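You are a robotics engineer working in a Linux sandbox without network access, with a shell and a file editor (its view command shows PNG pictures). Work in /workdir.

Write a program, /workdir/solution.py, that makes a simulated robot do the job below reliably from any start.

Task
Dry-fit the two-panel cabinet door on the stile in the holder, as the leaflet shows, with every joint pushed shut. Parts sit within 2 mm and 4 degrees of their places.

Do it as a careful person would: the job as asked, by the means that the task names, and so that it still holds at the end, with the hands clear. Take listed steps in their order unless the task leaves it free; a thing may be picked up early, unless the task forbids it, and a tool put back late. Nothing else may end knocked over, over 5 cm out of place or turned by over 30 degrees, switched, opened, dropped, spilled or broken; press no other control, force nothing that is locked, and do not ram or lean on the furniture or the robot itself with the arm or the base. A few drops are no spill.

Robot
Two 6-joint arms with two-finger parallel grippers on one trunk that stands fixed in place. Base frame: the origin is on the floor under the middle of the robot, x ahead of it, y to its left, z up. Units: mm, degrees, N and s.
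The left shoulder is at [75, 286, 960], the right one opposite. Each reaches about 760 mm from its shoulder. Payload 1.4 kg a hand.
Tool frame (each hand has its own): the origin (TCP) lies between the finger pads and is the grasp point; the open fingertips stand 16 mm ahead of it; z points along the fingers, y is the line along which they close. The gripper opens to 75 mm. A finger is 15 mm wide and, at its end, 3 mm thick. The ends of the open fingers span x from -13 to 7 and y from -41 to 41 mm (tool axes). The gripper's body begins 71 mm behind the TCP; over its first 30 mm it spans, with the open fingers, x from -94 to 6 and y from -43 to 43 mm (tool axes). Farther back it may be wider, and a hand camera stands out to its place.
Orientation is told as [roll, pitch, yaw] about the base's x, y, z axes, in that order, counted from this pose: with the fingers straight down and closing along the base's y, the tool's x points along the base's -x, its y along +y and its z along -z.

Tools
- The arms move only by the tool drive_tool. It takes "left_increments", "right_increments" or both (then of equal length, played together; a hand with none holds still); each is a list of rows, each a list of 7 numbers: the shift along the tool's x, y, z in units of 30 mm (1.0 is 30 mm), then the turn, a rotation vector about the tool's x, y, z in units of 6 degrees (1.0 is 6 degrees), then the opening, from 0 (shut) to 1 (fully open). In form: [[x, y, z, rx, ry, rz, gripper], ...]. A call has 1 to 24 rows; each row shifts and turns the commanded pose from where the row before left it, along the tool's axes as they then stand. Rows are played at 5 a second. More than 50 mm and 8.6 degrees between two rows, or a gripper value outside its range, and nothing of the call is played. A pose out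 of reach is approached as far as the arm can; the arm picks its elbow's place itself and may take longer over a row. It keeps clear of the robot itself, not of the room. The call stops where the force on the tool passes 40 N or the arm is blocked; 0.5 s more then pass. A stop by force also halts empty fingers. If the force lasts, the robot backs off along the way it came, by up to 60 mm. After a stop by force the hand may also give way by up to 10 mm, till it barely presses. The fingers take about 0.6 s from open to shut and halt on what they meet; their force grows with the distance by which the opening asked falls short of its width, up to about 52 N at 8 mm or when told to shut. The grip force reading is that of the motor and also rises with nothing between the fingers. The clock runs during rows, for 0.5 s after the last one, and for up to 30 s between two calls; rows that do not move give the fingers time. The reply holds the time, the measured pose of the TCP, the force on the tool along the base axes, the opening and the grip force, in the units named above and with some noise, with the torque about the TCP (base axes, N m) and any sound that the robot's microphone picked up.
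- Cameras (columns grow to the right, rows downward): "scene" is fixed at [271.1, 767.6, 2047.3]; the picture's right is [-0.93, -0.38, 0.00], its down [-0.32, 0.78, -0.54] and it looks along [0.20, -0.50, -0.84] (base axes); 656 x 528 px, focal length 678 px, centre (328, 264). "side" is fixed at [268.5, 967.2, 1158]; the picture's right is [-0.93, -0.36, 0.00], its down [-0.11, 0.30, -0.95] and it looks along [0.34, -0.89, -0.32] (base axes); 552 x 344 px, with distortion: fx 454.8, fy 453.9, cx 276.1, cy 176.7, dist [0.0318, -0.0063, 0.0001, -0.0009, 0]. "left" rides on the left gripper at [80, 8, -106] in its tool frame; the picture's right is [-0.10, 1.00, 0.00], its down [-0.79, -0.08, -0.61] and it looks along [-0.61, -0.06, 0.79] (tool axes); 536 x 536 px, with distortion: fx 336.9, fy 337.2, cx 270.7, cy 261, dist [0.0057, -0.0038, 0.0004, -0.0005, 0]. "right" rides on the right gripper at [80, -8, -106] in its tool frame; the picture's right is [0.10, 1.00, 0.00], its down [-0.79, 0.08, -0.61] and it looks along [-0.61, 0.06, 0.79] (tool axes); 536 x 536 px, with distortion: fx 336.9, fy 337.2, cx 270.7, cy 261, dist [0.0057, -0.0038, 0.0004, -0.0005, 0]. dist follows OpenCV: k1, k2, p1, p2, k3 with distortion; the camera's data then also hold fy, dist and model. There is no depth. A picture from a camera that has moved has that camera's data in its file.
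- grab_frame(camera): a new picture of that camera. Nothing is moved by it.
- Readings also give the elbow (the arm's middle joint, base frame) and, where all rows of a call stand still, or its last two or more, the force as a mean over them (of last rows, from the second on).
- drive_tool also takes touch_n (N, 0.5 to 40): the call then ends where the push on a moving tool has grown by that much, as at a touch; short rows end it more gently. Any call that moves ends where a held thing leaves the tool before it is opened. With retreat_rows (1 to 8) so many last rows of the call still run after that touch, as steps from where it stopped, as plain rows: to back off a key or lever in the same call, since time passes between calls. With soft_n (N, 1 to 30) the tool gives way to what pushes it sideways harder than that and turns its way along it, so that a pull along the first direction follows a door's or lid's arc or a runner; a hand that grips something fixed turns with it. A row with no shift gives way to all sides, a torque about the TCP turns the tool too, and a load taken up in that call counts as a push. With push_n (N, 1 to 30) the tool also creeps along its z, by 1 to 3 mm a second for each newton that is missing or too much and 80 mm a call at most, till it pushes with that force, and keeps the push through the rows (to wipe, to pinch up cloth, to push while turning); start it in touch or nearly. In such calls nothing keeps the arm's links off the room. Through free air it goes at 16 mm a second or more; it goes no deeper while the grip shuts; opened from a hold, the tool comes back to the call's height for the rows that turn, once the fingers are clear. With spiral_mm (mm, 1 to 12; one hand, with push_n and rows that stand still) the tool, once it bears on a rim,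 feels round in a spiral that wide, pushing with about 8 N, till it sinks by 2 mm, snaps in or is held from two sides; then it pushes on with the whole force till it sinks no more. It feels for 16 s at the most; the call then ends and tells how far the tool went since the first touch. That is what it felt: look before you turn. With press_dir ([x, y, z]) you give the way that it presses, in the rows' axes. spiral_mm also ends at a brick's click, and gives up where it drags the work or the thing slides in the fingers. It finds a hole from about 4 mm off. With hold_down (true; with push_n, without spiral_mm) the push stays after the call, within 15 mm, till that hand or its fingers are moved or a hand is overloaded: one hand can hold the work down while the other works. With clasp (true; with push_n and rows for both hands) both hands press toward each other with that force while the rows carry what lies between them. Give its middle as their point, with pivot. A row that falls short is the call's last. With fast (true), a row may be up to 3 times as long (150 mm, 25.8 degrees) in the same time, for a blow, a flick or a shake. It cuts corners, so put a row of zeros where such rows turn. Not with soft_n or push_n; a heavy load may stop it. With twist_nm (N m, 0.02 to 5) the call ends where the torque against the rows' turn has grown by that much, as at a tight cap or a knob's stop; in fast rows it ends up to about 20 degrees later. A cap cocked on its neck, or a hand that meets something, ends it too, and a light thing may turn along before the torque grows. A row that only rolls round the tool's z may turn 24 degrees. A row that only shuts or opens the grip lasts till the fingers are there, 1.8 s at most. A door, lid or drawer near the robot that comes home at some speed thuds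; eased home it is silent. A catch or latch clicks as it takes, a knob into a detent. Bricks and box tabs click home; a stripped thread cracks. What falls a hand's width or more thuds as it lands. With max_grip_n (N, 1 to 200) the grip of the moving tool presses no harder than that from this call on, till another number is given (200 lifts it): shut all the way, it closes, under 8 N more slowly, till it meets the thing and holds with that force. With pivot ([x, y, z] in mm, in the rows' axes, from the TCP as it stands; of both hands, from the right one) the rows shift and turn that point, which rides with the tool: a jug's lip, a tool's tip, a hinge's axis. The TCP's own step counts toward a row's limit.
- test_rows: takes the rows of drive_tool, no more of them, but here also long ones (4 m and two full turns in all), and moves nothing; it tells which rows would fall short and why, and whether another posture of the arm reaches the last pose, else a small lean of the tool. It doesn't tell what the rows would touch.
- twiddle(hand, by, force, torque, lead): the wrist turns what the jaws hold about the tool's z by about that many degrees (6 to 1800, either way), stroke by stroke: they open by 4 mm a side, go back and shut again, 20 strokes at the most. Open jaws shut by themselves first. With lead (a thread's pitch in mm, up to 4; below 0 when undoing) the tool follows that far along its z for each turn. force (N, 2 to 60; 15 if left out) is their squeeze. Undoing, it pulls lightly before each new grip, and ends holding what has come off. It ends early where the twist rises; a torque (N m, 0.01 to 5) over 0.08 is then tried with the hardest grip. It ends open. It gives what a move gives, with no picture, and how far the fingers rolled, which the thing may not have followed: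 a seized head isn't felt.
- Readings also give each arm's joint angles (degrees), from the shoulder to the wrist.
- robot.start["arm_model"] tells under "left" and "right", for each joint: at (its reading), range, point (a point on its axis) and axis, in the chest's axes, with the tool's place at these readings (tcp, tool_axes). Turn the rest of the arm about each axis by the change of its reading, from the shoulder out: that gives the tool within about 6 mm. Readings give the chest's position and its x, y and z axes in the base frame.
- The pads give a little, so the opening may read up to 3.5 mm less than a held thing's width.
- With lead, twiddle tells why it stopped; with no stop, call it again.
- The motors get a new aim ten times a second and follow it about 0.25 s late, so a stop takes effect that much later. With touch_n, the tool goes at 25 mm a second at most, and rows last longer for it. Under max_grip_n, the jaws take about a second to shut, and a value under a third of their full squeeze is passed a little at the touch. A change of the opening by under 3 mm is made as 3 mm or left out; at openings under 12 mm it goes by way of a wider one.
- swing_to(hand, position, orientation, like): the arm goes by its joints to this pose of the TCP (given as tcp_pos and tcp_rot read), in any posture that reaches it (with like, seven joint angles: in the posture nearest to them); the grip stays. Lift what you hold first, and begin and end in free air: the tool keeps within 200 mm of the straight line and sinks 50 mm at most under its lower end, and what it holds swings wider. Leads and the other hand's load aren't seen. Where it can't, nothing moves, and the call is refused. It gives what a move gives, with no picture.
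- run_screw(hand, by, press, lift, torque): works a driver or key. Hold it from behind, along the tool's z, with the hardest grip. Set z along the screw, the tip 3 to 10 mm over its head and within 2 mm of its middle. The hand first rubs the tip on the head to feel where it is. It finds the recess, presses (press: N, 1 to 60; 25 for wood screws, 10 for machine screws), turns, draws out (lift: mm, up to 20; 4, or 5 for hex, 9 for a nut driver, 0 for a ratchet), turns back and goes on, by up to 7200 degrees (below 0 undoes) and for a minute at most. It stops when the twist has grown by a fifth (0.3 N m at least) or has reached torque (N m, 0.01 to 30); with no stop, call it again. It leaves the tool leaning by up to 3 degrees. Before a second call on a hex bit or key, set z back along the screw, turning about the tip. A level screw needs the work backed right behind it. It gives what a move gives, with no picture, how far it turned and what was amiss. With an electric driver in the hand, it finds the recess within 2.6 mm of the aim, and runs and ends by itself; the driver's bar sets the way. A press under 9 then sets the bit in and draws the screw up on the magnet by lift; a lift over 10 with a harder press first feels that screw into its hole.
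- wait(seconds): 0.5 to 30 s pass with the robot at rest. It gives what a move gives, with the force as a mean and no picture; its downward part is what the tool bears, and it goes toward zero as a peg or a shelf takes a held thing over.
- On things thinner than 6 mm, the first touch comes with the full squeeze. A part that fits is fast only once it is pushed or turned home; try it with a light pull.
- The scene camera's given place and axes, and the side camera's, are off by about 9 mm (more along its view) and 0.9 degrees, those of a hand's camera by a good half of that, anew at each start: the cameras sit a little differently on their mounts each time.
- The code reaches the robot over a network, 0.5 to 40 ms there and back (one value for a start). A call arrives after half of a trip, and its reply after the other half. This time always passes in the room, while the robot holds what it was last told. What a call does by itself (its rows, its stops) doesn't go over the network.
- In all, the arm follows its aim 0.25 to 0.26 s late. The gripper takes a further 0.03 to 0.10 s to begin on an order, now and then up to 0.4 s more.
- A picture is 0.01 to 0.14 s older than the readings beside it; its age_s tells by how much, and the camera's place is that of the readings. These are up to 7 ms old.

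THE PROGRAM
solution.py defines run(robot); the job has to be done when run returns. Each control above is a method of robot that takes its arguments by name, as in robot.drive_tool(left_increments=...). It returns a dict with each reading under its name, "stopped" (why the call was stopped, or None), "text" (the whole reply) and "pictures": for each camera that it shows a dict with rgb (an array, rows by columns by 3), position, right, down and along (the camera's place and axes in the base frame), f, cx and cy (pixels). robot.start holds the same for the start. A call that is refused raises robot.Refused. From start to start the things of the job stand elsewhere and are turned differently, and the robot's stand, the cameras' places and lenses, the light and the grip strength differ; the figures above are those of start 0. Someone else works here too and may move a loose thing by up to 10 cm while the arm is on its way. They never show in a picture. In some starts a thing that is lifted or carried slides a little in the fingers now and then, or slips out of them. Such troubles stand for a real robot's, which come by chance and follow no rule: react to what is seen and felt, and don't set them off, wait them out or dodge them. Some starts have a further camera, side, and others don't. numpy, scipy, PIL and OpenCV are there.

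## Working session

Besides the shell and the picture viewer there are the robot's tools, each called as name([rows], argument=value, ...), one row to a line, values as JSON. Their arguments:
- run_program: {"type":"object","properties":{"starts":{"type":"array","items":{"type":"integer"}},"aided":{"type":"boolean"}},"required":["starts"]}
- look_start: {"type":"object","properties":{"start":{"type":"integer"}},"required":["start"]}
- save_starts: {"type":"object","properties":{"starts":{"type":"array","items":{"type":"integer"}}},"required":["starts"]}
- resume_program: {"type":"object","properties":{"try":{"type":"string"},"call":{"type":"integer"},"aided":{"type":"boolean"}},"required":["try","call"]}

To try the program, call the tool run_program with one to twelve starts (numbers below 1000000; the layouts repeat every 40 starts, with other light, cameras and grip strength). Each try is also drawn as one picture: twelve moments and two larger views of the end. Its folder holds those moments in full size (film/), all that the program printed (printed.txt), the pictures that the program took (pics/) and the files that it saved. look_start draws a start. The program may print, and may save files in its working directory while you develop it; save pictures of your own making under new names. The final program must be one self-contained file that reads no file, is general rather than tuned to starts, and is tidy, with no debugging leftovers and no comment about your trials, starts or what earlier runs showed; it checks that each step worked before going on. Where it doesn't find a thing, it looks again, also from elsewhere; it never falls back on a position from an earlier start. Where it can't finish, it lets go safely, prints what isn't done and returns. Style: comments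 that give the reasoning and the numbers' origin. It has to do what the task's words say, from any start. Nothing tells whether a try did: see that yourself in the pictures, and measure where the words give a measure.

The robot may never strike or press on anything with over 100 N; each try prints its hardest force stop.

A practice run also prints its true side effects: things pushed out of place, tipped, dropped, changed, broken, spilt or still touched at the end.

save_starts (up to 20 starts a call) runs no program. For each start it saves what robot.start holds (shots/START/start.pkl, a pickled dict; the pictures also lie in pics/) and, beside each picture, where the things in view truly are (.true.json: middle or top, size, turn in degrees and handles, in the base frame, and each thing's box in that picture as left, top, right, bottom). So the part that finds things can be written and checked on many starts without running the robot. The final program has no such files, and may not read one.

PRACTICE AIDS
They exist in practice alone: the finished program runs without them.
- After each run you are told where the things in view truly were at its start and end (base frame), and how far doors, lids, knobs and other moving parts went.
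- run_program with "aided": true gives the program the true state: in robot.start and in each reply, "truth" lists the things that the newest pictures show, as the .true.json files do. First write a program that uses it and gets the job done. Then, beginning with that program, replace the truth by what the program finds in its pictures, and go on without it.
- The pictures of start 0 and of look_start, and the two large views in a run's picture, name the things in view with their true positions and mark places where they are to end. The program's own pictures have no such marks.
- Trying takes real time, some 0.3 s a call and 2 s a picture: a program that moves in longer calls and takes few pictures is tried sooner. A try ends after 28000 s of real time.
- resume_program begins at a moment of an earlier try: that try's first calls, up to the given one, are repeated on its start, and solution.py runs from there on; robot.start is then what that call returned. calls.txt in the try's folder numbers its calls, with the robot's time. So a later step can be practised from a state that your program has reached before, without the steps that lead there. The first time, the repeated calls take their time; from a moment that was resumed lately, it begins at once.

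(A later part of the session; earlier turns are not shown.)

```bash
cd /workdir && cat src/i_skills.py src/f_parts.py
```

```text
# ---------------------------------------------------------------------------
# Taking a part, and passing it from hand to hand
# ---------------------------------------------------------------------------

def clamp(arm, part, width):
    """Shuts the jaws and, if they close on the part, notes how it must now lie between them."""
    before = part.T
    arm.jaws(0)
    if not -4.5 < arm.width - width < 2.5:
        raise Setback(f"the jaws did not close on the {part.name}")
    arm.other.held, part.carrier, part.examined, part.jammed = None, None, False, False
    arm.held, arm.grasp, arm.gripped, arm.failures = part, squared(inv(before) @ arm.tool()), width, 0


def glance(cell, arm):
    """The hand's own camera mostly tells well enough how a part lies in its jaws."""
    fit = cell.look([arm], [cell.in_jaws(arm)], 20)
    arm.held.examined = fit.support([arm.held])[0] > GOOD


def check_grip(cell, arm):
    """The other hand looks at a held part from the side, as it may have slid far in the jaws."""
    part, results = arm.held, []
    with contextlib.suppress(NoWay):
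        gap = cell.gaps(arm, arm.q)
        arm.move(shift(-25 * (8 < gap < 40), 0, 40 * (gap < 40)) @ arm.tool())
    with contextlib.suppress(NoWay):
        cell.watch(arm.other, apply(part.T, part.shape.vertices), across=arm.tool()[:3, ::2].T,
                   ranges=(260, 340, 420))
    views, grasp = [cell.view(hand) for hand in cell.arms], arm.grasp
    for x, z, angle in zip(*grid(*[(0, -30, 30)] * 3)):
        arm.grasp = tipped(grasp, grasp[:3, 1], angle) @ shift(x, 0, z)
        if (np.abs(apply(arm.grasp, PINCH)) < part.shape.half + 10).all():
            fit = Fit(views, [part], cell.bodies, [cell.in_jaws(arm, 12, 12)]
                      + [in_space(view, 1.5, 0.4) for view in views], 45)
            results.append((fit.evidence([part]), inv(part.T) @ arm.tool()))
            good = fit.support()[0] > GOOD + 0.1
            fit.place(0 * fit.x)
            if good:
                break
    arm.grasp = max(results, key=lambda result: result[0], default=(0, grasp))[1]
    say('check grip', np.array([e for e, _ in results]), log6(inv(grasp) @ arm.grasp))
    part.examined = cell.look(cell.arms, [cell.in_jaws(arm)], 12, views).found
    if not part.examined:
        arm.grasp = grasp
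        arm.carry()


def close_in(cell, arm, goal, approach, freedoms, least=0.38):
    """Brings the fingers to a goal in two stages, each after a look; trays show only faintly."""
    for stop, mm, reach in ((approach - 21, 8, 30), (0, 2, 10)):
        cell.locate([arm], freedoms(mm), reach, least)
        off = log6(inv(goal()) @ arm.tool())[:3]
        if norm(off[:2]) > 3:
            arm.move(goal() @ shift(z=off[2]))
        arm.settle(goal() @ shift(z=-stop))


def take(cell, plan, part):
    arm, grasp = plan.arm, plan.grasp

    def goal():
        return pick_pose(arm, part, grasp.T, plan.lean)

    cell.park(arm.other)
    arm.jaws(pick_opening(grasp.width, plan.lean))
    cell.travel(arm, goal() @ shift(z=-grasp.approach))
    cell.group(part)[0].examined = False        # until the close look has borne it out
    close_in(cell, arm, goal, grasp.approach, lambda mm: cell.loose(part, mm))
    cell.group(part)[0].examined = True
    lifted = shift(z=part.kind.lift) @ goal()
    clamp(arm, part, grasp.width)
    say('clamped', arm.width, log6(inv(grasp.T) @ arm.grasp))
    arm.move(lifted)
    glance(cell, arm)


def hand_over(cell, plan, part):
    giver, taker, taken = plan.arm, plan.arm.other, plan.taken
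    if ball_gap(giver.balls(giver.solve(plan.meeting @ giver.grasp)[0]), ARM_RADII,
                taker.balls(), ARM_RADII) < 60:
        cell.park(taker)
    cell.travel(giver, plan.meeting @ giver.grasp)
    taker.jaws(pick_opening(taken.width, 0) - 4)
    cell.travel(taker, part.T @ taken.T @ shift(z=-taken.approach))
    close_in(cell, taker, lambda: part.T @ taken.T, taken.approach,
             lambda mm: [in_space(part, mm, mm / 2)], 0.56)
    clamp(taker, part, taken.width)
    draw_back(giver, part)
    glance(cell, taker)


def put_down(cell, arm):
    """Lays the held part on a free spot of the bench, as flat as the grasp allows."""
    part, count = arm.held, 3000
    R = (rz(cell.rng.uniform(0, 360, count)) @ rx(15 * cell.rng.integers(24, size=count))
         @ ry(90 * cell.rng.integers(4, size=count)))
    places = cell.holder.T[:3, 3] + cell.rng.uniform((-190, -500, 0), (100, 500, 0), (count, 3))
    places[:, 2] = TABLE + np.abs(R[:, 2]) @ part.shape.half
    T = pose(R, places)
    q, leeway = arm.solve(np.array([T, shift(z=30) @ T]) @ arm.grasp)
    i = np.flatnonzero(leeway.min(0) > 5)
    room = body_gap(apply(T[i], part.kind.balls), part.kind.radii, cell.obstacles(part), bench=False)
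    gap = body_gap(arm.balls(q[0, i], arm.width + 14), ARM_RADII, cell.obstacles(part))
    cost = places[i, 2] / 5 - room / 20 + cramp(np.minimum(gap, room - 8), leeway.min(0)[i])
    if not np.isfinite(cost).any():
        raise Setback(f"there is no room to put the {part.name} down")
    goal = T[i[cost.argmin()]] @ arm.grasp
    cell.park(arm.other)
    cell.travel(arm, shift(z=30) @ goal)
    arm.move(shift(z=-2) @ goal, speed=4)
    arm.held, part.examined = None, False
    arm.relax()
    draw_back(arm, part)


def draw_back(arm, part):
    arm.jaws(arm.width + 15)
    arm.move(arm.tool() @ shift(z=-part.kind.way_out(arm.grasp) - 3))


# ---------------------------------------------------------------------------
# Sliding the stand round where no hand gets in line with its panels, and back again
# ---------------------------------------------------------------------------

GRIP_RADIUS = 75.0      # of the stand's friction on the bench: 50 if spread evenly, 90 at the corners
IN_PLACE = 0.85         # of the 50 mm and 30 degrees that the stand may end out of place
# Grips on a panel's upright edges, deep enough to hold when they come at a slant.
HANDLES = np.array([flip @ T for flip in HALF_TURNS[:2] for T, _, _ in
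                    grips(1, [(42, 0, z) for z in (0, 30, 58)], fan(-X, 1, (-6, -20, -35)), 3)])


class Stroke:
    """A push with the shut fingertips along `way` at a spot on the stand's side, in the stand's frame.

    The stand turns about a fixed pivot through the poses `path`, and the hand turns with it.
    """

    TIPS = np.array([0, 0, 14.0])

    def __init__(self, spot, way, length):
        self.spot, self.way, self.length, lever = spot, way, length, np.cross(spot, way)[2]
        pivot, angle = np.cross(Z, way) * GRIP_RADIUS ** 2 / lever, length * lever / (GRIP_RADIUS ** 2 + lever ** 2)
        self.path = about(pivot, rz(np.linspace(0, angle / DEG, 5)))

    def short_of(self, hand):
        return shift(*-22 * self.way) @ hand

    def choose_hand(self, cell, stand):
        """The cost of this push, with the arm and the hand's pose that are best for it."""
        group = cell.group(stand)
        others, places = cell.obstacles(*group), stand.T @ self.path
        heading, dip, roll = grid(np.arctan2(self.way[1], self.way[0]) / DEG + np.arange(-45, 46, 15),
                                  (25, 35, 45, 60, 75), range(-90, 91, 45))
        R = rz(heading) @ ry(dip - 90) @ DOWN @ rz(roll)
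        hands = pose(R, self.spot - R @ self.TIPS)
        start = stand.T @ self.short_of(hands)
        pushing = np.array([*(places[::2, None] @ hands), places[-1] @ hands @ shift(z=-40)])
        costs = [strain(arm, np.array([start @ shift(z=-40), start]), 0, others + group)
                 + strain(arm, pushing, 0, others) for arm in cell.arms]
        arm, hand = np.unravel_index(np.argmin(costs), np.shape(costs))
        return np.min(costs) if slides_freely(places, others) else np.inf, cell.arms[arm], hands[hand]

    def play(self, cell, stand, arm, hand):
        cell.park(arm.other)
        cell.shut(arm)
        cell.travel(arm, stand.T @ self.short_of(hand) @ shift(z=-40))
        stand.examined = False
        close_in(cell, arm, lambda: stand.T @ self.short_of(hand), 40, lambda mm: cell.loose(stand, mm))
        places = stand.T @ self.path
        # It takes about 1 N to slide the empty stand.
        arm.through(list(arm.solve(places @ hand)[0]), 6, point=self.TIPS, force=places[2, :3, :3] @ self.way)
        slide_to(cell, stand, places[-1])
        say('stroke', self.length, log6(stand.T), log6(inv(stand.T @ hand) @ arm.tool()))
        arm.move(shift(*-8 * stand.T[:3, :3] @ self.way) @ arm.tool() @ shift(z=-35))


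STROKES = [Stroke(STAND.half * (side * EYE[axis] + end * EYE[1 - axis]) + 4 * Z, rz(slant) @ EYE[axis] * -side,
                  length) for axis, side, end, slant, length in itertools.product(
                      (0, 1), (-1, 1), (-0.8, -0.5, -0.2, 0.2, 0.5, 0.8), (-15, 0, 15), (15, 25, 38, 52, 70))]


def displacement(home, T):
    way = log6(inv(home) @ T)
    return np.maximum(norm(way[..., :2]) / 50, np.abs((way[..., 5] + 90) % 180 - 90) / 30)


def stand_room(places, others):
    rim = np.column_stack(grid(np.linspace(-65, 65, 6), np.linspace(-40, 40, 4), [0]))
    return body_gap(apply(places, rim), np.full(len(rim), 12), others, bench=False)


def slides_freely(places, others):
    room = stand_room(places, others)
    return room.min() >= min(room[0], 6)


def slide_to(cell, stand, T):
    """Notes that the stand has slid to about T; it has to be looked at again."""
    level = pose(rz(np.arctan2(T[1, 0], T[0, 0]) / DEG), (*T[:2, 3], stand.T[2, 3]))
    motion, stand.examined = level @ inv(stand.T), False
    for body in cell.group(stand):
        body.T = motion @ body.T


def plan_drag(cell, stand, home):
    """An arm, a panel and a handle on it, the slant at which that is reached, and the stand's new place."""
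    group = cell.group(stand)
    others, slants = cell.obstacles(*group), np.arange(-60, 61, 7.5)
    x, y, angle = cell.rng.normal((-18, 0, 0), (26, 20, 30), (1500, 3)).T
    places = shift(x, y) @ home @ pose(rz(angle))
    places = places[stand_room(places, others) > 8]
    handles = np.array([inv(stand.T) @ upward(panel.T) @ HANDLES for panel in group[1:]])
    held = {arm: strain(arm, places[None, :, None, None] @ handles, 26, others) for arm in cell.arms}
    # A place is good if all panels are easy to take there, and it is near the old one, or else one
    # push away from the robot brings the stand back.
    pushed = displacement(home, places[:, None] @ np.array([stroke.path[-1] for stroke in STROKES]))
    pushed[places[:, 0, :3] @ np.array([stroke.way for stroke in STROKES]).T < 0.6] = np.inf
    out = displacement(home, places)
    worth = np.minimum(*held.values()).min(2).sum(1) + np.where(
        out < IN_PLACE - 0.05, 0.2 * out, 0.3 + 0.1 * out + np.maximum(pushed.min(1) - 0.5, 0))
    options = []
    for arm in cell.arms:
        first = tipped(stand.T @ handles, Z, slants[:, None, None, None])
        costs = (strain(arm, np.array([first, first @ shift(z=-42)]), 48, cell.obstacles())
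                 + (slants[:, None, None] / 90) ** 2 + HANDLES[:, 2, 3] / 600)      # high up, it tips
        for s, p, h in np.argwhere(np.isfinite(costs)):
            way = log6(inv(first[s, p, h]) @ places @ handles[p, h])
            total = costs[s, p, h] + worth + held[arm][:, p, h] / 2 + norm(way * (1, 1, 1, 2, 2, 2)) / 800
            options += [(total[n], arm, p, h, slants[s], first[s, p, h], way[n]) for n in cheapest(total, 6)]
    for cost, arm, p, h, slant, first, way in sorted(options, key=lambda option: option[0])[:300]:
        path = first @ exp6(np.linspace(0, way, 5))
        swept = np.vstack([tipped(stand.T @ handles[p, h], Z, np.linspace(0, slant, 4)[:, None]), path])
        if slides_freely(swept @ inv(handles[p, h]), others) and np.isfinite(strain(arm, path[:, None], 6, others)):
            say('drag %.2f' % cost, arm.name, p, log6(HANDLES[h]), slant, log6(inv(home) @ path[-1] @ inv(handles[p, h])))
            return arm, group[1 + p], HANDLES[h], slant, path[-1] @ inv(handles[p, h])
    raise NoWay("the stand cannot be slid round")


def bring_round(cell, stand):
    """Pinches a panel's edge at a slant, which turns the stand into line, and drags it by that."""
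    arm, panel, handle, slant, place = plan_drag(cell, stand, cell.displaced.setdefault(stand, stand.T))

    def goal():
        return tipped(upward(panel.T) @ handle, Z, slant)

    cell.park(arm.other)
    arm.jaws(48)
    cell.travel(arm, goal() @ shift(z=-42))
    stand.examined = False
    close_in(cell, arm, goal, 42, lambda mm: cell.loose(panel, mm))
    grip = inv(stand.T) @ upward(panel.T) @ handle
    for opening in (30, 22, 14, 0):
        arm.jaws(opening)
        say('pinch', arm.width, arm.force)
    if abs(arm.width - 5) > 3:
        raise Setback("the jaws did not close on the panel")
    try:
        way = (place @ grip - arm.tool())[:3, 3] * (1, 1, 0)
        arm.move(place @ grip, speed=6, force=way / max(norm(way), 15) * 2)     # 2 N slide it
        arm.relax()
    finally:
        slide_to(cell, stand, arm.tool() @ inv(grip))
    say('dragged', log6(inv(place) @ stand.T), arm.force)
    arm.jaws(26)
    arm.move(arm.tool() @ shift(z=-42))


def push_toward(cell, stand, home):
    """Plays the stroke that leaves the stand nearest to its place."""
    best, choice = np.inf, None
    for stroke in STROKES:
        left = displacement(home, stand.T @ stroke.path[-1]) + stroke.length / 300
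        if left < min(best, displacement(home, stand.T)):
            cost, arm, hand = stroke.choose_hand(cell, stand)
            if left + cost / 2 < best:
                best, choice = left + cost / 2, (stroke, arm, hand)
    if not choice:
        raise NoWay("no hand reaches where the stand has to be pushed")
    stroke, arm, hand = choice
    say('poke', '%.2f' % best, arm.name, stroke.length, stroke.way, stroke.spot, log6(hand))
    stroke.play(cell, stand, arm, hand)


def put_back(cell):
    for stand, home in cell.displaced.items():
        for _ in range(5):
            survey(cell)
            if stand not in cell.bodies:
                raise Setback("the stand is not found")
            say('put back', '%.2f' % displacement(home, stand.T), log6(inv(home) @ stand.T))
            if displacement(home, stand.T) < IN_PLACE:
                break
            push_toward(cell, stand, home)
        else:
            raise Setback("the stand does not go back to its place")


# ---------------------------------------------------------------------------
# The parts: how they can be gripped, and where they go
# ---------------------------------------------------------------------------

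HALF_TURNS = [pose(R) for R in (EYE, rz(180), rx(180), ry(180))]
TWIST = HALF_TURNS[3]                   # takes the groove of a stile or end rail to its other side


def grips(closing, points, approaches, beyond, cost=0.0):
    """Tool poses that close along a part's axis, with the tips `beyond` mm past a point."""
    return [(pose(np.column_stack([np.cross(y, z), y, z]), p + (beyond - 16) * z), closing, cost)
            for p in np.array(points, float) for z in approaches
            for y in (EYE[closing], -EYE[closing])]


def fan(middle, axis, angles):
    return turn(axis, np.array(angles)) @ middle


class Kind:
    """`flips` leave the part the same; the grasps are given once and repeated for every flip."""

    def __init__(self, shape, weight, flips, grasps, lift=32, leans=(0,)):
        self.shape, self.weight, self.flips = shape, weight, np.array(flips)
        self.lift, self.leans, self.lopsided = lift, leans, len(flips) < 4
        radius = shape.half[1]
        x, z = grid(*[np.linspace(radius - h, h - radius, int(np.ceil(h / 9)) + 1)
                      for h in shape.half[::2]])
        self.balls, self.radii = np.column_stack([x, 0 * x, z]), np.full(len(x), radius)
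        rows = {tuple((flip @ T).round(1).ravel() + 0.0): (flip @ T, 2 * shape.half[axis], cost)
                for flip in HALF_TURNS for T, axis, cost in grasps}
        T, width, cost = map(np.array, zip(*rows.values()))
        palm = hand_centres(T, width)[:, ~FINGER_BALLS]
        free = box_gaps(palm, HAND_BALLS[~FINGER_BALLS, 3], np.eye(4), shape.half).min(1) > 5
        self.grasps = Grasps(T[free], width[free], cost[free], self.way_out(T[free]))

    def way_out(self, grasps):
        """How far a hand has to draw back from a grasp till even shut fingers are 12 mm clear."""
        steps = np.arange(24, 130, 6)
        fingers = hand_centres(grasps[..., None, :, :] @ shift(z=-steps), 0)[..., FINGER_BALLS, :]
        gaps = box_gaps(fingers, HAND_BALLS[FINGER_BALLS, 3], np.eye(4), self.shape.half).min(-1)
        return steps[(gaps > 12).argmax(-1)]

    def flip_between(self, a, b, within):
        """The flip that turns pose a into pose b, to within so many degrees, or None."""
        return next((flip for flip in self.flips if norm(log6(inv(a @ flip) @ b)[3:]) < within), None)


class Grasps:
    def __init__(self, T, width, cost, back):
        self.T, self.width, self.cost, self.back = T, width, cost, back
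        self.approach = np.maximum(back, 42)    # from this far back the part is looked at

    def __getitem__(self, index):
        return Grasps(self.T[index], self.width[index], self.cost[index], self.back[index])


def rail_grasps():
    """Across the width the fingers cross the grooves; along them they could slip in."""
    return (grips(0, [(0, 0, z) for z in (0, 22, 44)], fan(Y, 0, range(-60, 61, 15)), 5)
            + grips(1, [(0, 0, z) for z in (0, 25, 50)], fan(-Z, 1, range(0, 151, 30)), 3, 0.1))


# Weights are those of pine, beech and plywood of these sizes.
TENON_KIND = Kind(TENON, 0.04, HALF_TURNS,
                  grips(0, [(0, 0, 10.5)], fan(-Z, 0, (0, 20, 35, 45, 52, 60, 70, 80, 90)), 6.5)
                  + grips(0, [(0, 0, 10.5)], fan(-Z, 0, (60, 75, 90, 105, 120)), 1.0, 1.0)
                  + grips(1, [(0, 0, 10.5)], fan(-Z, 1, (0, 25, 50, 75)), 4.5, 0.2))
NARROW_KIND = Kind(NARROW_RAIL, 0.5, HALF_TURNS[::2], rail_grasps())
WIDE_KIND = Kind(WIDE_RAIL, 0.6, HALF_TURNS, rail_grasps())
STILE_KIND = Kind(STILE, 1.5, HALF_TURNS[:2], [
    grasp for x in (0, 32, 60) for grasp in
    grips(1, [(x, 0, 8)], fan(-Z, 1, range(-60, 61, 15)), 2, x / 150)
    + (grips(2, [(x, 0, 0)], fan(Y, 2, range(-45, 46, 15)), 5, x / 150) if x else [])],
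    45, (0, 10, 20, 30, 40))
PANEL_KIND = Kind(PANEL, 0.6, HALF_TURNS,
                  grips(1, [(x, 0, 60) for x in (0, 24, 48)], fan(-Z, 1, range(-60, 61, 20)), 3)
                  + grips(1, [(x, 0, z) for x in (48.5, 25) for z in (0, 30, 58)],
                          fan(-X, 1, (-60, -40, -20, -8, 0, 8, 20, 40, 60)), 3), 40)


class Part(Body):
    shape = property(lambda self: self.kind.shape)      # a closer look may change a rail's kind

    def __init__(self, name, kind, T=np.eye(4), carrier=None):
        self.name, self.kind, self.T, self.carrier, self.examined = name, kind, T, carrier, False
        self.jammed = False             # in its seat, so that it has to come out again
        self.home = carrier and (carrier, inv(carrier.T) @ T)       # its place in its tray


def kit():
    """All that is to be found on the bench, in groups that move as one."""
    def tray(name, shape, part, kind, places):
        body = Body(name, shape, shift(z=TABLE + shape.half[2]))
        return [body] + [Part(part, kind, shift(x, y, TABLE + z), body) for x, y, z in places]

    return [[Body("leaflet", LEAFLET, shift(z=TABLE))],
            tray("stand", STAND, "panel", PANEL_KIND, [(0, -28, 78), (0, 28, 78)]),
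            tray("block", BLOCK, "tenon", TENON_KIND, zip(*grid((-32.5, 32.5), (-50, 0, 50), [25]))),
            *([Part(name, kind)] for name, kind in [("stile", STILE_KIND), ("rail", NARROW_KIND)] * 2
              + [("rail", WIDE_KIND)])]


def upward(T):
    """The pose, turned over about its x axis if need be so that its z axis points up."""
    return T if T[2, 2] > 0 else T @ HALF_TURNS[2]


class Seat:
    """A part's place on its base. It goes in straight down, and meets its mates `entry` mm above.

    Each of its `ways` is an angle by which the part may lean toward the robot (where the arm
    does not reach otherwise), a height at which the hand lets go, and the cost of that. `joints`
    are the places along it where it is a push fit, and `pushes` the forces that the grip passes
    on. A part for a long, blunt slot comes in tilted by `wedge` degrees, one edge first. The seat
    sways with its `rails`, which can lean by 7 degrees and swivel by 4 on their tenons.
    """

    def __init__(self, name, kind, base, offset, entry, ways, joints=(), pushes=(), wedge=0,
                 rails=()):
        self.name, self.kind, self.base, self.offset = name, kind, base, offset
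        self.entry, self.ways, self.joints = entry, ways, joints
        self.pushes, self.wedge, self.rails = pushes, wedge, rails
        self.part = None

    @property
    def upright(self):
        return (self.base.part if isinstance(self.base, Seat) else self.base).T @ self.offset

    @property
    def T(self):
        if not self.rails:
            return self.upright
        ideal, actual, weights = [], [], np.tile((5, 5, 1), len(self.rails))
        for rail in self.rails:
            groove = 19 * np.sign((inv(rail.offset) @ self.offset)[0, 3]) * (self.kind is PANEL_KIND)
            points = np.array([(-6, 0, 65), (6, 0, 65), (0, 0, -65)]) + groove * X
            ideal += [*apply(rail.upright, points)]
            actual += [*apply(rail.part.T, points) - rail.gaps(rail.part.T) * Z]
        a, b = (np.average(points, 0, weights) for points in (ideal, actual))
        R = Rotation.align_vectors(actual - b, ideal - a, weights)[0].as_matrix()
        return pose(R, b - R @ a) @ self.upright

    def flip(self, part):
        """How a part that is at least started into this seat is turned in it, or else None."""
        misses, play = self.misses(part.T), (9 if self.wedge else 4, 4)
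        if part.kind is self.kind and not part.jammed and (np.abs(misses[:, :2]) < play).all() and (
                -4 < misses[:, 2].max() < self.entry - 1):
            return self.kind.flip_between(self.T, part.T, 12)

    def snap(self, T):
        """The pose nearest to T that the seat allows: only height and a little tilt are free."""
        place, half = self.T, self.kind.shape.half
        if self.gaps(T).max() < 0.5:
            return place
        # The play is about half a millimetre at the mouth; a long part tilts by its joints' gaps.
        off = log6(inv(place) @ T)
        loose = 0.6 / max(self.entry - abs(off[2]), 8) / DEG
        tilt = np.clip(off[3:5], -loose, loose)
        tilt[1] = off[4] if half[0] > 50 else tilt[1]
        foot = Z * (8 - half[2]) * np.sign(place[2, 2])
        return place @ shift(z=off[2]) @ about(foot, rx(tilt[0]) @ ry(tilt[1]))

    def gaps(self, T):
        """How far each joint stands open; of a loose fit, how far each end stands proud."""
        ends = self.kind.shape.half[0] * np.array([-1, 1])
        return np.interp(self.joints or ends, ends, self.misses(T)[:, 2])

    def misses(self, T):
        """How far each end of the lower edge of a part at T is off: along, across and up."""
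        half = self.kind.shape.half
        off = inv(upward(self.T)) @ T
        ends = np.array([(s * half[0], 0, -half[2]) for s in (-1, 1)])
        return apply(off, ends * np.sign(np.diag(off)[:3])) - ends


def seats(holder):
    """The leaflet's six steps. A tenon goes in by half its length; the grooves are 8.6 mm deep."""
    def tenons(name, z, rails):
        return [Seat(f"{name} {place} tenon", TENON_KIND, stile, shift(x, 0, z), 19.5,
                     [(0, 0, 0), (0, 6, 0.8)], [0], (14, 22), rails=rails[i:i + 1])
                for i, (place, x) in enumerate(places)]

    places = list(zip(("left", "middle", "right"), MORTISES))
    stile = Seat("lower stile", STILE_KIND, holder, np.eye(4), 30, pushes=(4, 4, 5), wedge=8,
                 ways=[(0, 0, 0)] + [(lean, 24, 0.3 + (lean / 12) ** 2)
                                     for lean in (4, 8, 12, 15, 19, 24, 30)])
    rails = [Seat(f"{place} rail", NARROW_KIND if x else WIDE_KIND, stile,
                  pose(rz(180 * (x > 0)), (x, 0, 87.5)), 19.5, [(0, 0, 0)], [0], (16, 26, 34))
             for place, x in places]
    # Once in its grooves a panel slides on by its own weight. A leaning one would bind in them, so
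    # where the arm reaches no other way, it is only set into their mouth and stood up from there.
    ways = ([(0, hold, hold / 150) for hold in (20, 50, 80, 100)]
            + [(lean, 133, 1.0 + lean / 20) for lean in (0, 3, 6, 10, 14, 18, 23, 28)])
    panels = [Seat(f"{place} panel", PANEL_KIND, stile, shift(x, 0, 86), 138.6, ways, rails=rails[i:i + 2])
              for i, (place, x) in enumerate(zip(("left", "right"), BAYS))]
    # The panel farther to the side goes first, as the hand's camera then hangs into the other bay.
    panels.sort(key=lambda seat: -abs(apply(holder.T, seat.offset[:3, 3])[1]))
    top = Seat("upper stile", STILE_KIND, stile, pose(rx(180), (0, 0, 175)), 19.5,
               [(0, 0, 0), (0, 9, 0.2), (0, 14, 0.5), (0, 17, 0.9)], MORTISES, (16,), rails=rails)
    return [stile, *tenons("lower", 22.5, []), *rails, *panels, *tenons("upper", 152.5, rails), top]
```

```bash
cd /workdir && cat src/e_arm.py && cat dev/ex5.py && cat rs
```

```text
# ---------------------------------------------------------------------------
# One arm: where it truly is, and how to make its soft joints go where they should
# ---------------------------------------------------------------------------

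# The joints act like springs to their aims (N m a degree) and trail them by their friction
# (degrees); both follow from the torques and lags that the readings show.
STIFFNESS = np.array([80, 80, 80, 10, 10, 10]) * DEG
FRICTION = np.array([0.15, 0.42, 0.12, 0.1, 0.15, 0.15])
# Weights that the motors do not allow for may hang at these points: the link, then x, y and z.
BURDENS = np.array([(1, 0, 0, 200), (2, -60, 0, 200), (3, 0, 0, 74), (6, 0, 0, 0), (6, -90, 0, -100),
                    (6, 50, 40, -100), (6, 50, -40, -100)])
# How far the readings may be off: six joint zeros, the shoulder's pose, the tool's pose.
DOUBT = np.array([1.5, 1.5, 1.5, 4, 2, 2, 25, 22, 10, 1, 1, 1.2, 1.5, 1.5, 1.5, 0.6, 0.6, 0.6])
WOBBLE = np.array([1.0, 1.0, 1.0, 0.25, 0.25, 0.25])     # what that model leaves unexplained
LONGEST_LEAD = 215.0                    # with its aim 240 mm ahead, the arm counts as blocked


class Setback(Exception):
    """A step went wrong in a way that a fresh look and another attempt may mend."""


class NoWay(Setback):
    """A move could not be planned; nothing has moved."""


class Arm:
    def __init__(self, robot, name):
        self.robot, self.name, self.side = robot, name, 1 if name == "left" else -1
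        self.mount, self.mounted = camera_mount(self.side), False      # whether that was measured
        self.error, self.doubt, self.sightings = np.zeros(18), np.diag(DOUBT), []
        self.local = np.eye(4)          # what the newest picture adds to the model
        # Why the joints lag: the burdens (N), each joint's friction and the rest (degrees).
        self.causes = np.concatenate([np.zeros(7), FRICTION, np.zeros(6)])
        self.cause_doubt = np.diag(np.concatenate([np.full(7, 1.5), FRICTION / 2, np.full(6, 0.15)]) ** 2)
        self.opening, self.squeeze = OPEN, 200
        self.held = self.grasp = None   # the part in the jaws, and the tool's pose in its frame
        self.gripped = 0.0              # the part's width between the jaws
        self.failures = 0               # setbacks with the present grasp
        self.adrift = True              # whether the robot may aim elsewhere than `aim`
        self.other = self.parked = None     # the other arm, and the posture in which this one waits
        self.read(robot.start)
        self.aim = self.q

    def read(self, reply):
        def get(key):
            return np.array(reply[f"{self.name}_{key}"], float)

        roll, pitch, yaw = get("tcp_rot")
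        joints = np.delete(get("joint angles"), 2)
        # The pose is told more finely than the angles, but is ambiguous near a stretched arm.
        fine, _ = inverse(self.side, pose(rz(yaw) @ ry(pitch) @ rx(roll) @ DOWN, get("tcp_pos")))
        self.q = fine if np.abs(fine - joints).max() < 0.5 else joints
        self.width, self.force = float(get("grip_width")), get("wrist_force")
        self.carry()

    def slipped(self):
        return self.held and self.width < self.gripped - 4.5

    def carry(self):
        if self.held:
            self.held.T = self.tool() @ inv(self.grasp)

    # -- where the arm is

    def model(self, q, error):
        return (exp6(error[..., 6:12]) @ forward(self.side, q + error[..., :6])
                @ exp6(error[..., 12:]))

    def tool(self, q=None):
        return self.local @ self.model(self.q if q is None else q, self.error)

    def solve(self, T):
        """The readings at which the tool is truly at T, and the leeway (mm) left to the limits."""
        T = inv(self.local @ exp6(self.error[6:12])) @ T @ inv(exp6(self.error[12:]))
        q, stretch = inverse(self.side, T)
        q = q - self.error[:6]
        return q, np.minimum(stretch, 2 * np.minimum(q - LOW, HIGH - q).min(-1))

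    def balls(self, q=None, opening=None):
        q = self.q if q is None else q
        base = self.local @ exp6(self.error[6:12])
        frames = links(self.side, q + self.error[:6])
        rest = np.stack([apply(base @ frames[int(n)], p) for n, *p, _ in LINK_BALLS], -2)
        hand = hand_centres(self.tool(q), self.width if opening is None else opening)
        return np.concatenate([hand, rest], -2)

    def laden(self, q, opening):
        """The balls of the arm and of what it holds, and their radii."""
        if not self.held:
            return self.balls(q, opening), ARM_RADII
        kind = self.held.kind
        return (np.vstack([self.balls(q, opening), apply(self.tool(q) @ inv(self.grasp), kind.balls)]),
                np.concatenate([ARM_RADII, kind.radii]))

    def screen(self):
        return Body("hand", hand_shape(round(self.width)), self.tool())

    def link_screens(self):
        frames = [exp6(self.error[6:12]) @ frame for frame in links(self.side, self.q + self.error[:6])]
        return [Body("link", shape, frames[number]) for number, shape in LINK_SCREENS]

    def camera_doubt(self):
        """The spread of the camera's pose, in its own frame."""
        camera = self.model(self.q, self.error) @ self.mount
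        moved = self.model(self.q, self.error + 0.01 * self.doubt.T) @ self.mount
        spread = log6(inv(camera) @ moved).T / 0.01
        return np.linalg.cholesky(spread @ spread.T + np.diag(WOBBLE ** 2))

    def learn(self, camera, covariance):
        """Refits the model to all sightings of the camera's true pose, this one included."""
        weight = np.linalg.inv(np.linalg.cholesky(covariance + np.diag(WOBBLE ** 2)))
        self.sightings = self.sightings[:8] + self.sightings[8:][-50:] + [(self.q, camera, weight)]
        q, seen, weights = map(np.array, zip(*self.sightings))

        def misses(error):
            off = log6(inv(self.model(q, error[..., None, :]) @ self.mount) @ seen)
            return (weights @ off[..., None])[..., 0]

        for _ in range(3):
            miss = misses(self.error)
            J = ((misses(self.error + np.diag(0.01 * DOUBT)) - miss) / 0.01).reshape(18, -1).T
            trust = np.repeat(1 / (1 + (miss ** 2).sum(1) / 30), 6)[:, None]
            H = J.T @ (trust * J) + np.eye(18)
            step = np.linalg.solve(H, (trust * J).T @ miss.ravel() + self.error / DOUBT)
            self.error = self.error - DOUBT * step
        self.doubt = DOUBT[:, None] * np.linalg.cholesky(np.linalg.inv(H))

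    def fix(self, camera):
        self.local = camera @ inv(self.model(self.q, self.error) @ self.mount)

    # -- moving

    def play(self, aims, **options):
        """Sends the joints' aims as rows. After a stop the robot aims at where it stands."""
        aims = np.vstack([self.aim, aims])
        poses = forward(self.side, aims)
        steps = log6(inv(poses[:-1]) @ poses[1:])
        pieces = np.maximum(norm(steps[:, :3]) / 48, norm(steps[:, 3:]) / 8.2).astype(int) + 1
        aims = np.vstack([np.linspace(a, b, n + 1)[1:] for a, b, n in zip(aims, aims[1:], pieces)])
        poses = forward(self.side, np.vstack([self.aim, aims[:24]]))
        steps = log6(inv(poses[:-1]) @ poses[1:]) / (30, 30, 30, 6, 6, 6)
        rows = np.column_stack([steps, np.full(len(steps), self.opening / OPEN)])
        try:
            reply = self.robot.drive_tool(**{f"{self.name}_increments": rows.tolist()}, **options)
        except self.robot.Refused as refusal:
            raise Setback(f"the {self.name} arm refused to move: {refusal}") from None
        self.aim = aims[:24][-1]
        self.read(reply)
        self.other.read(reply)
        if reply["stopped"]:
            self.aim, self.adrift = self.q, False
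            raise Setback(f"the {self.name} arm was stopped: {reply['stopped']}")
        self.adrift |= "out of reach" in reply["text"]
        if len(aims) > 24:
            self.play(aims[24:], **options)

    def anchor(self):
        """Rows only tell steps, so the robot is told in full the pose that it aims at."""
        T = forward(self.side, self.q)
        with warnings.catch_warnings():
            warnings.simplefilter("ignore")
            angles = Rotation.from_matrix(T[:3, :3] @ DOWN).as_euler("xyz", degrees=True)
        with contextlib.suppress(self.robot.Refused):
            reply = self.robot.swing_to(hand=self.name, position=T[:3, 3].tolist(),
                                        orientation=angles.tolist())
            self.aim, self.adrift = self.q, False
            self.read(reply)

    def glide(self, aims, speed=30.0, rest=1):
        """Through the given aims at up to `speed` mm a row, starting and ending gently."""
        aims = np.vstack([self.aim, np.clip(aims, LOWEST, HIGHEST)])
        fine = np.vstack([np.linspace(a, b, 8, endpoint=False) for a, b in zip(aims, aims[1:])]
                         + [aims[-1]])
        poses = forward(self.side, fine)
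        steps = log6(inv(poses[:-1]) @ poses[1:])
        length = np.maximum(norm(steps[:, :3]), 5 * norm(steps[:, 3:])) / speed
        way = np.concatenate([[0], np.cumsum(length + 1e-9)])
        count = int(np.ceil(way[-1] + min(2.0, way[-1])))
        pace = np.minimum(np.minimum(np.arange(count), np.arange(count)[::-1]) + 1, 3)
        marks = np.cumsum(pace) / pace.sum() * way[-1]
        rows = np.column_stack([np.interp(marks, way, column) for column in fine.T])
        self.play(np.vstack([rows] + [rows[-1]] * rest))

    def lead(self, q, force, point=PINCH):
        """How far the aims must be ahead of the joints to exert a force at a point of the tool."""
        q = q + self.error[:6]
        return torques(self.side, q, apply(forward(self.side, q), point), force) / STIFFNESS

    def lags(self, q, travel):
        """What each cause adds to the joints' lag, when they have just travelled to q."""
        frames = np.array(links(self.side, q))[BURDENS[:, 0]]
        points = apply(frames, BURDENS[:, None, 1:])[:, 0]
        sags = torques(self.side, q, points, Z) * (np.arange(6) <= BURDENS[:, :1]) / STIFFNESS
        return np.hstack([sags.T, np.diag(np.tanh(travel / 0.15)), np.eye(6)])

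    def aim_for(self, q, travel=np.zeros(6)):
        """The aims at which the joints come to rest at q, in free air."""
        load = self.lead(q, Z * self.held.kind.weight, inv(self.grasp)[:3, 3]) if self.held else 0
        return q + self.lags(q, travel) @ self.causes + load

    def learn_lag(self, q, travel):
        """A Kalman step on what the joints have fallen short of q; wild misses count little."""
        H, miss = self.lags(q, travel), q - self.q
        P = self.cause_doubt + np.diag([0] * 13 + [0.03 ** 2] * 6)
        # The robot's own solution for the joints is a millimetre or so off, more than that when
        # it is put in degrees of a stretched arm.
        slack = inverse(self.side, pose(EYE, 1.5 * EYE) @ forward(self.side, q))[0] - q
        S = H @ P @ H.T + np.diag((0.7 * FRICTION) ** 2) + slack.T @ slack
        gain = P @ H.T @ np.linalg.inv(S) / (1 + miss @ np.linalg.solve(S, miss) / 40)
        self.causes, self.cause_doubt = self.causes + gain @ miss, P - gain @ H @ P

    def give(self, q):
        """How many mm the aim has to go down for each newton of a push, in a stack of postures."""
        ahead = self.tool(q[..., None, :] + np.eye(6))[..., 2, 3] - self.tool(q)[..., None, 2, 3]
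        return (ahead ** 2 / DEG / 1000 / STIFFNESS).sum(-1)

    def through(self, path, speed=30.0, free=False, force=0 * Z, point=PINCH):
        """Takes the joints through a path of readings, bearing with a force on what they meet.

        If the path ends in `free` air, it teaches how the joints lag.
        """
        travels = np.diff([self.q, *path], axis=0)
        self.glide([self.aim_for(q, travel) + self.lead(q, force, point)
                    for q, travel in zip(path, travels)], speed)
        if free and self.adrift:
            self.anchor()
            self.glide([self.aim_for(path[-1])])
        elif free:
            log_lag(self, path[-1], travels[-1])
            self.learn_lag(path[-1], travels[-1])

    def straight(self, T):
        """The readings along a straight line from here to T."""
        start = self.tool()
        way = log6(inv(start) @ T)
        count = int(max(norm(way[:3]) / 12, norm(way[3:]) / 4)) + 1
        path, leeway = self.solve(start @ exp6(np.linspace(0, way, count + 1)[1:]))
        if leeway.min() < -3:
            raise NoWay(f"the {self.name} arm does not reach")
        return list(path)

    def move(self, T, speed=12.0, **options):
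        self.through(self.straight(T), speed, **options)

    def settle(self, T, within=1.2, tries=4, points=(PINCH,), free=True):
        """Moves to T and nudges until some points of the tool are there: the joints stick and slip."""
        self.move(T, 12 if free else 3, free=free)
        goal, _ = self.solve(T)  # dev
        for attempt in range(tries):
            miss = norm((apply(self.tool(), points) - apply(T, points)) * (1, 1, 0.5)).max()
            if miss < within:
                break
            if miss > 6: say('FAR', attempt, self.name, log6(inv(T) @ self.tool()), goal - self.q, self.force)
            if miss > 8 and attempt > 1:
                raise Setback(f"something holds the {self.name} arm back")
            nudge = exp6(0.8 * log6(inv(self.tool()) @ T))
            before = self.q  # dev
            self.glide([inverse(self.side, forward(self.side, self.aim) @ nudge)[0]])
            log_lag(self, goal, self.q - before, 'nudge')

    def shove(self, travel, force, point=PINCH, aside=0 * Z, sway=1.0):
        """Pushes down through a point of the tool, on something that may give by `travel`.

        The push swings round the vertical, as the joints' friction would else cant the part;
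        `sway` scales that swing across the door.
        """
        q, _ = self.solve(shift(z=-np.linspace(0, travel, 24)) @ self.tool())
        give = self.give(q[-1])
        force = min(force, LONGEST_LEAD / give)
        ramp = int(force * give / 40) + 1
        down = np.interp(range(24), (-1, ramp, 22 - ramp, 22), (0, force, force, 2))
        swing = np.interp(range(24), (ramp - 1, 20 - ramp, 22 - ramp), (0, 1, 0))[:, None]
        circle = rz(65 * np.arange(24))[..., 0] * (sway, 1, 0)
        forces = swing * (min(force / 3, 2 + force / 12) * circle + aside) - np.outer(down, Z)
        with contextlib.suppress(Setback):
            self.play(np.clip(q + self.aim_for(q[-1]) - q[-1] + self.lead(q[-1], forces, point),
                              LOWEST, HIGHEST))
        self.relax(-Z, point)

    def relax(self, force=0 * Z, point=PINCH):
        self.glide([self.aim_for(self.q) + self.lead(self.q, force, point)])

    def jaws(self, opening, squeeze=200):
        self.opening, options = float(np.clip(opening, 0, OPEN)), {}
        if squeeze != self.squeeze:
            self.squeeze = options["max_grip_n"] = squeeze
        self.play([self.aim] * 3, **options)
from hook import *
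import hook
def peek(cell,tag):
    cell.robot.grab_frame(camera='scene'); say('PEEK',tag,[t for t in true(cell,'stile') if t[0][0]>600])
def go5(robot,path,wide=75):
    box={}
    def release(arm,way):
        cell=box['cell']; part=arm.held; peek(cell,'held'); t0=arm.tool()
        def where(): return (arm.tool()-t0)[:3,3]
        arm.relax(); peek(cell,'relaxed %s'%where()); arm.held=None
        for o in (24,28,35): arm.jaws(o); peek(cell,'open %d %s'%(o,where()))
        arm.jaws(wide); peek(cell,'wide')
        for k in range(3):
            arm.move(arm.tool()@shift(z=-12)); peek(cell,'back %s'%where())
    core.release=release
    hook.LIMIT[0]=1
    resume(robot,path,prepare=lambda cell: box.update(cell=cell),only=1)
#!/bin/bash
# rs RUN STATEFILE ONLY [SETBACKS] : a stub that resumes
printf 'import os; os.environ["OMP_NUM_THREADS"]="1"\nimport sys\nsys.path.insert(0,"/workdir/dev")\nimport hook\nhook.LIMIT[0]=%s\ndef run(robot): hook.resume(robot,"/workdir/runs/%s/%s.pkl",only=%s)\n' ${4:-2} $1 $2 ${3:-99} > /workdir/solution.py
```

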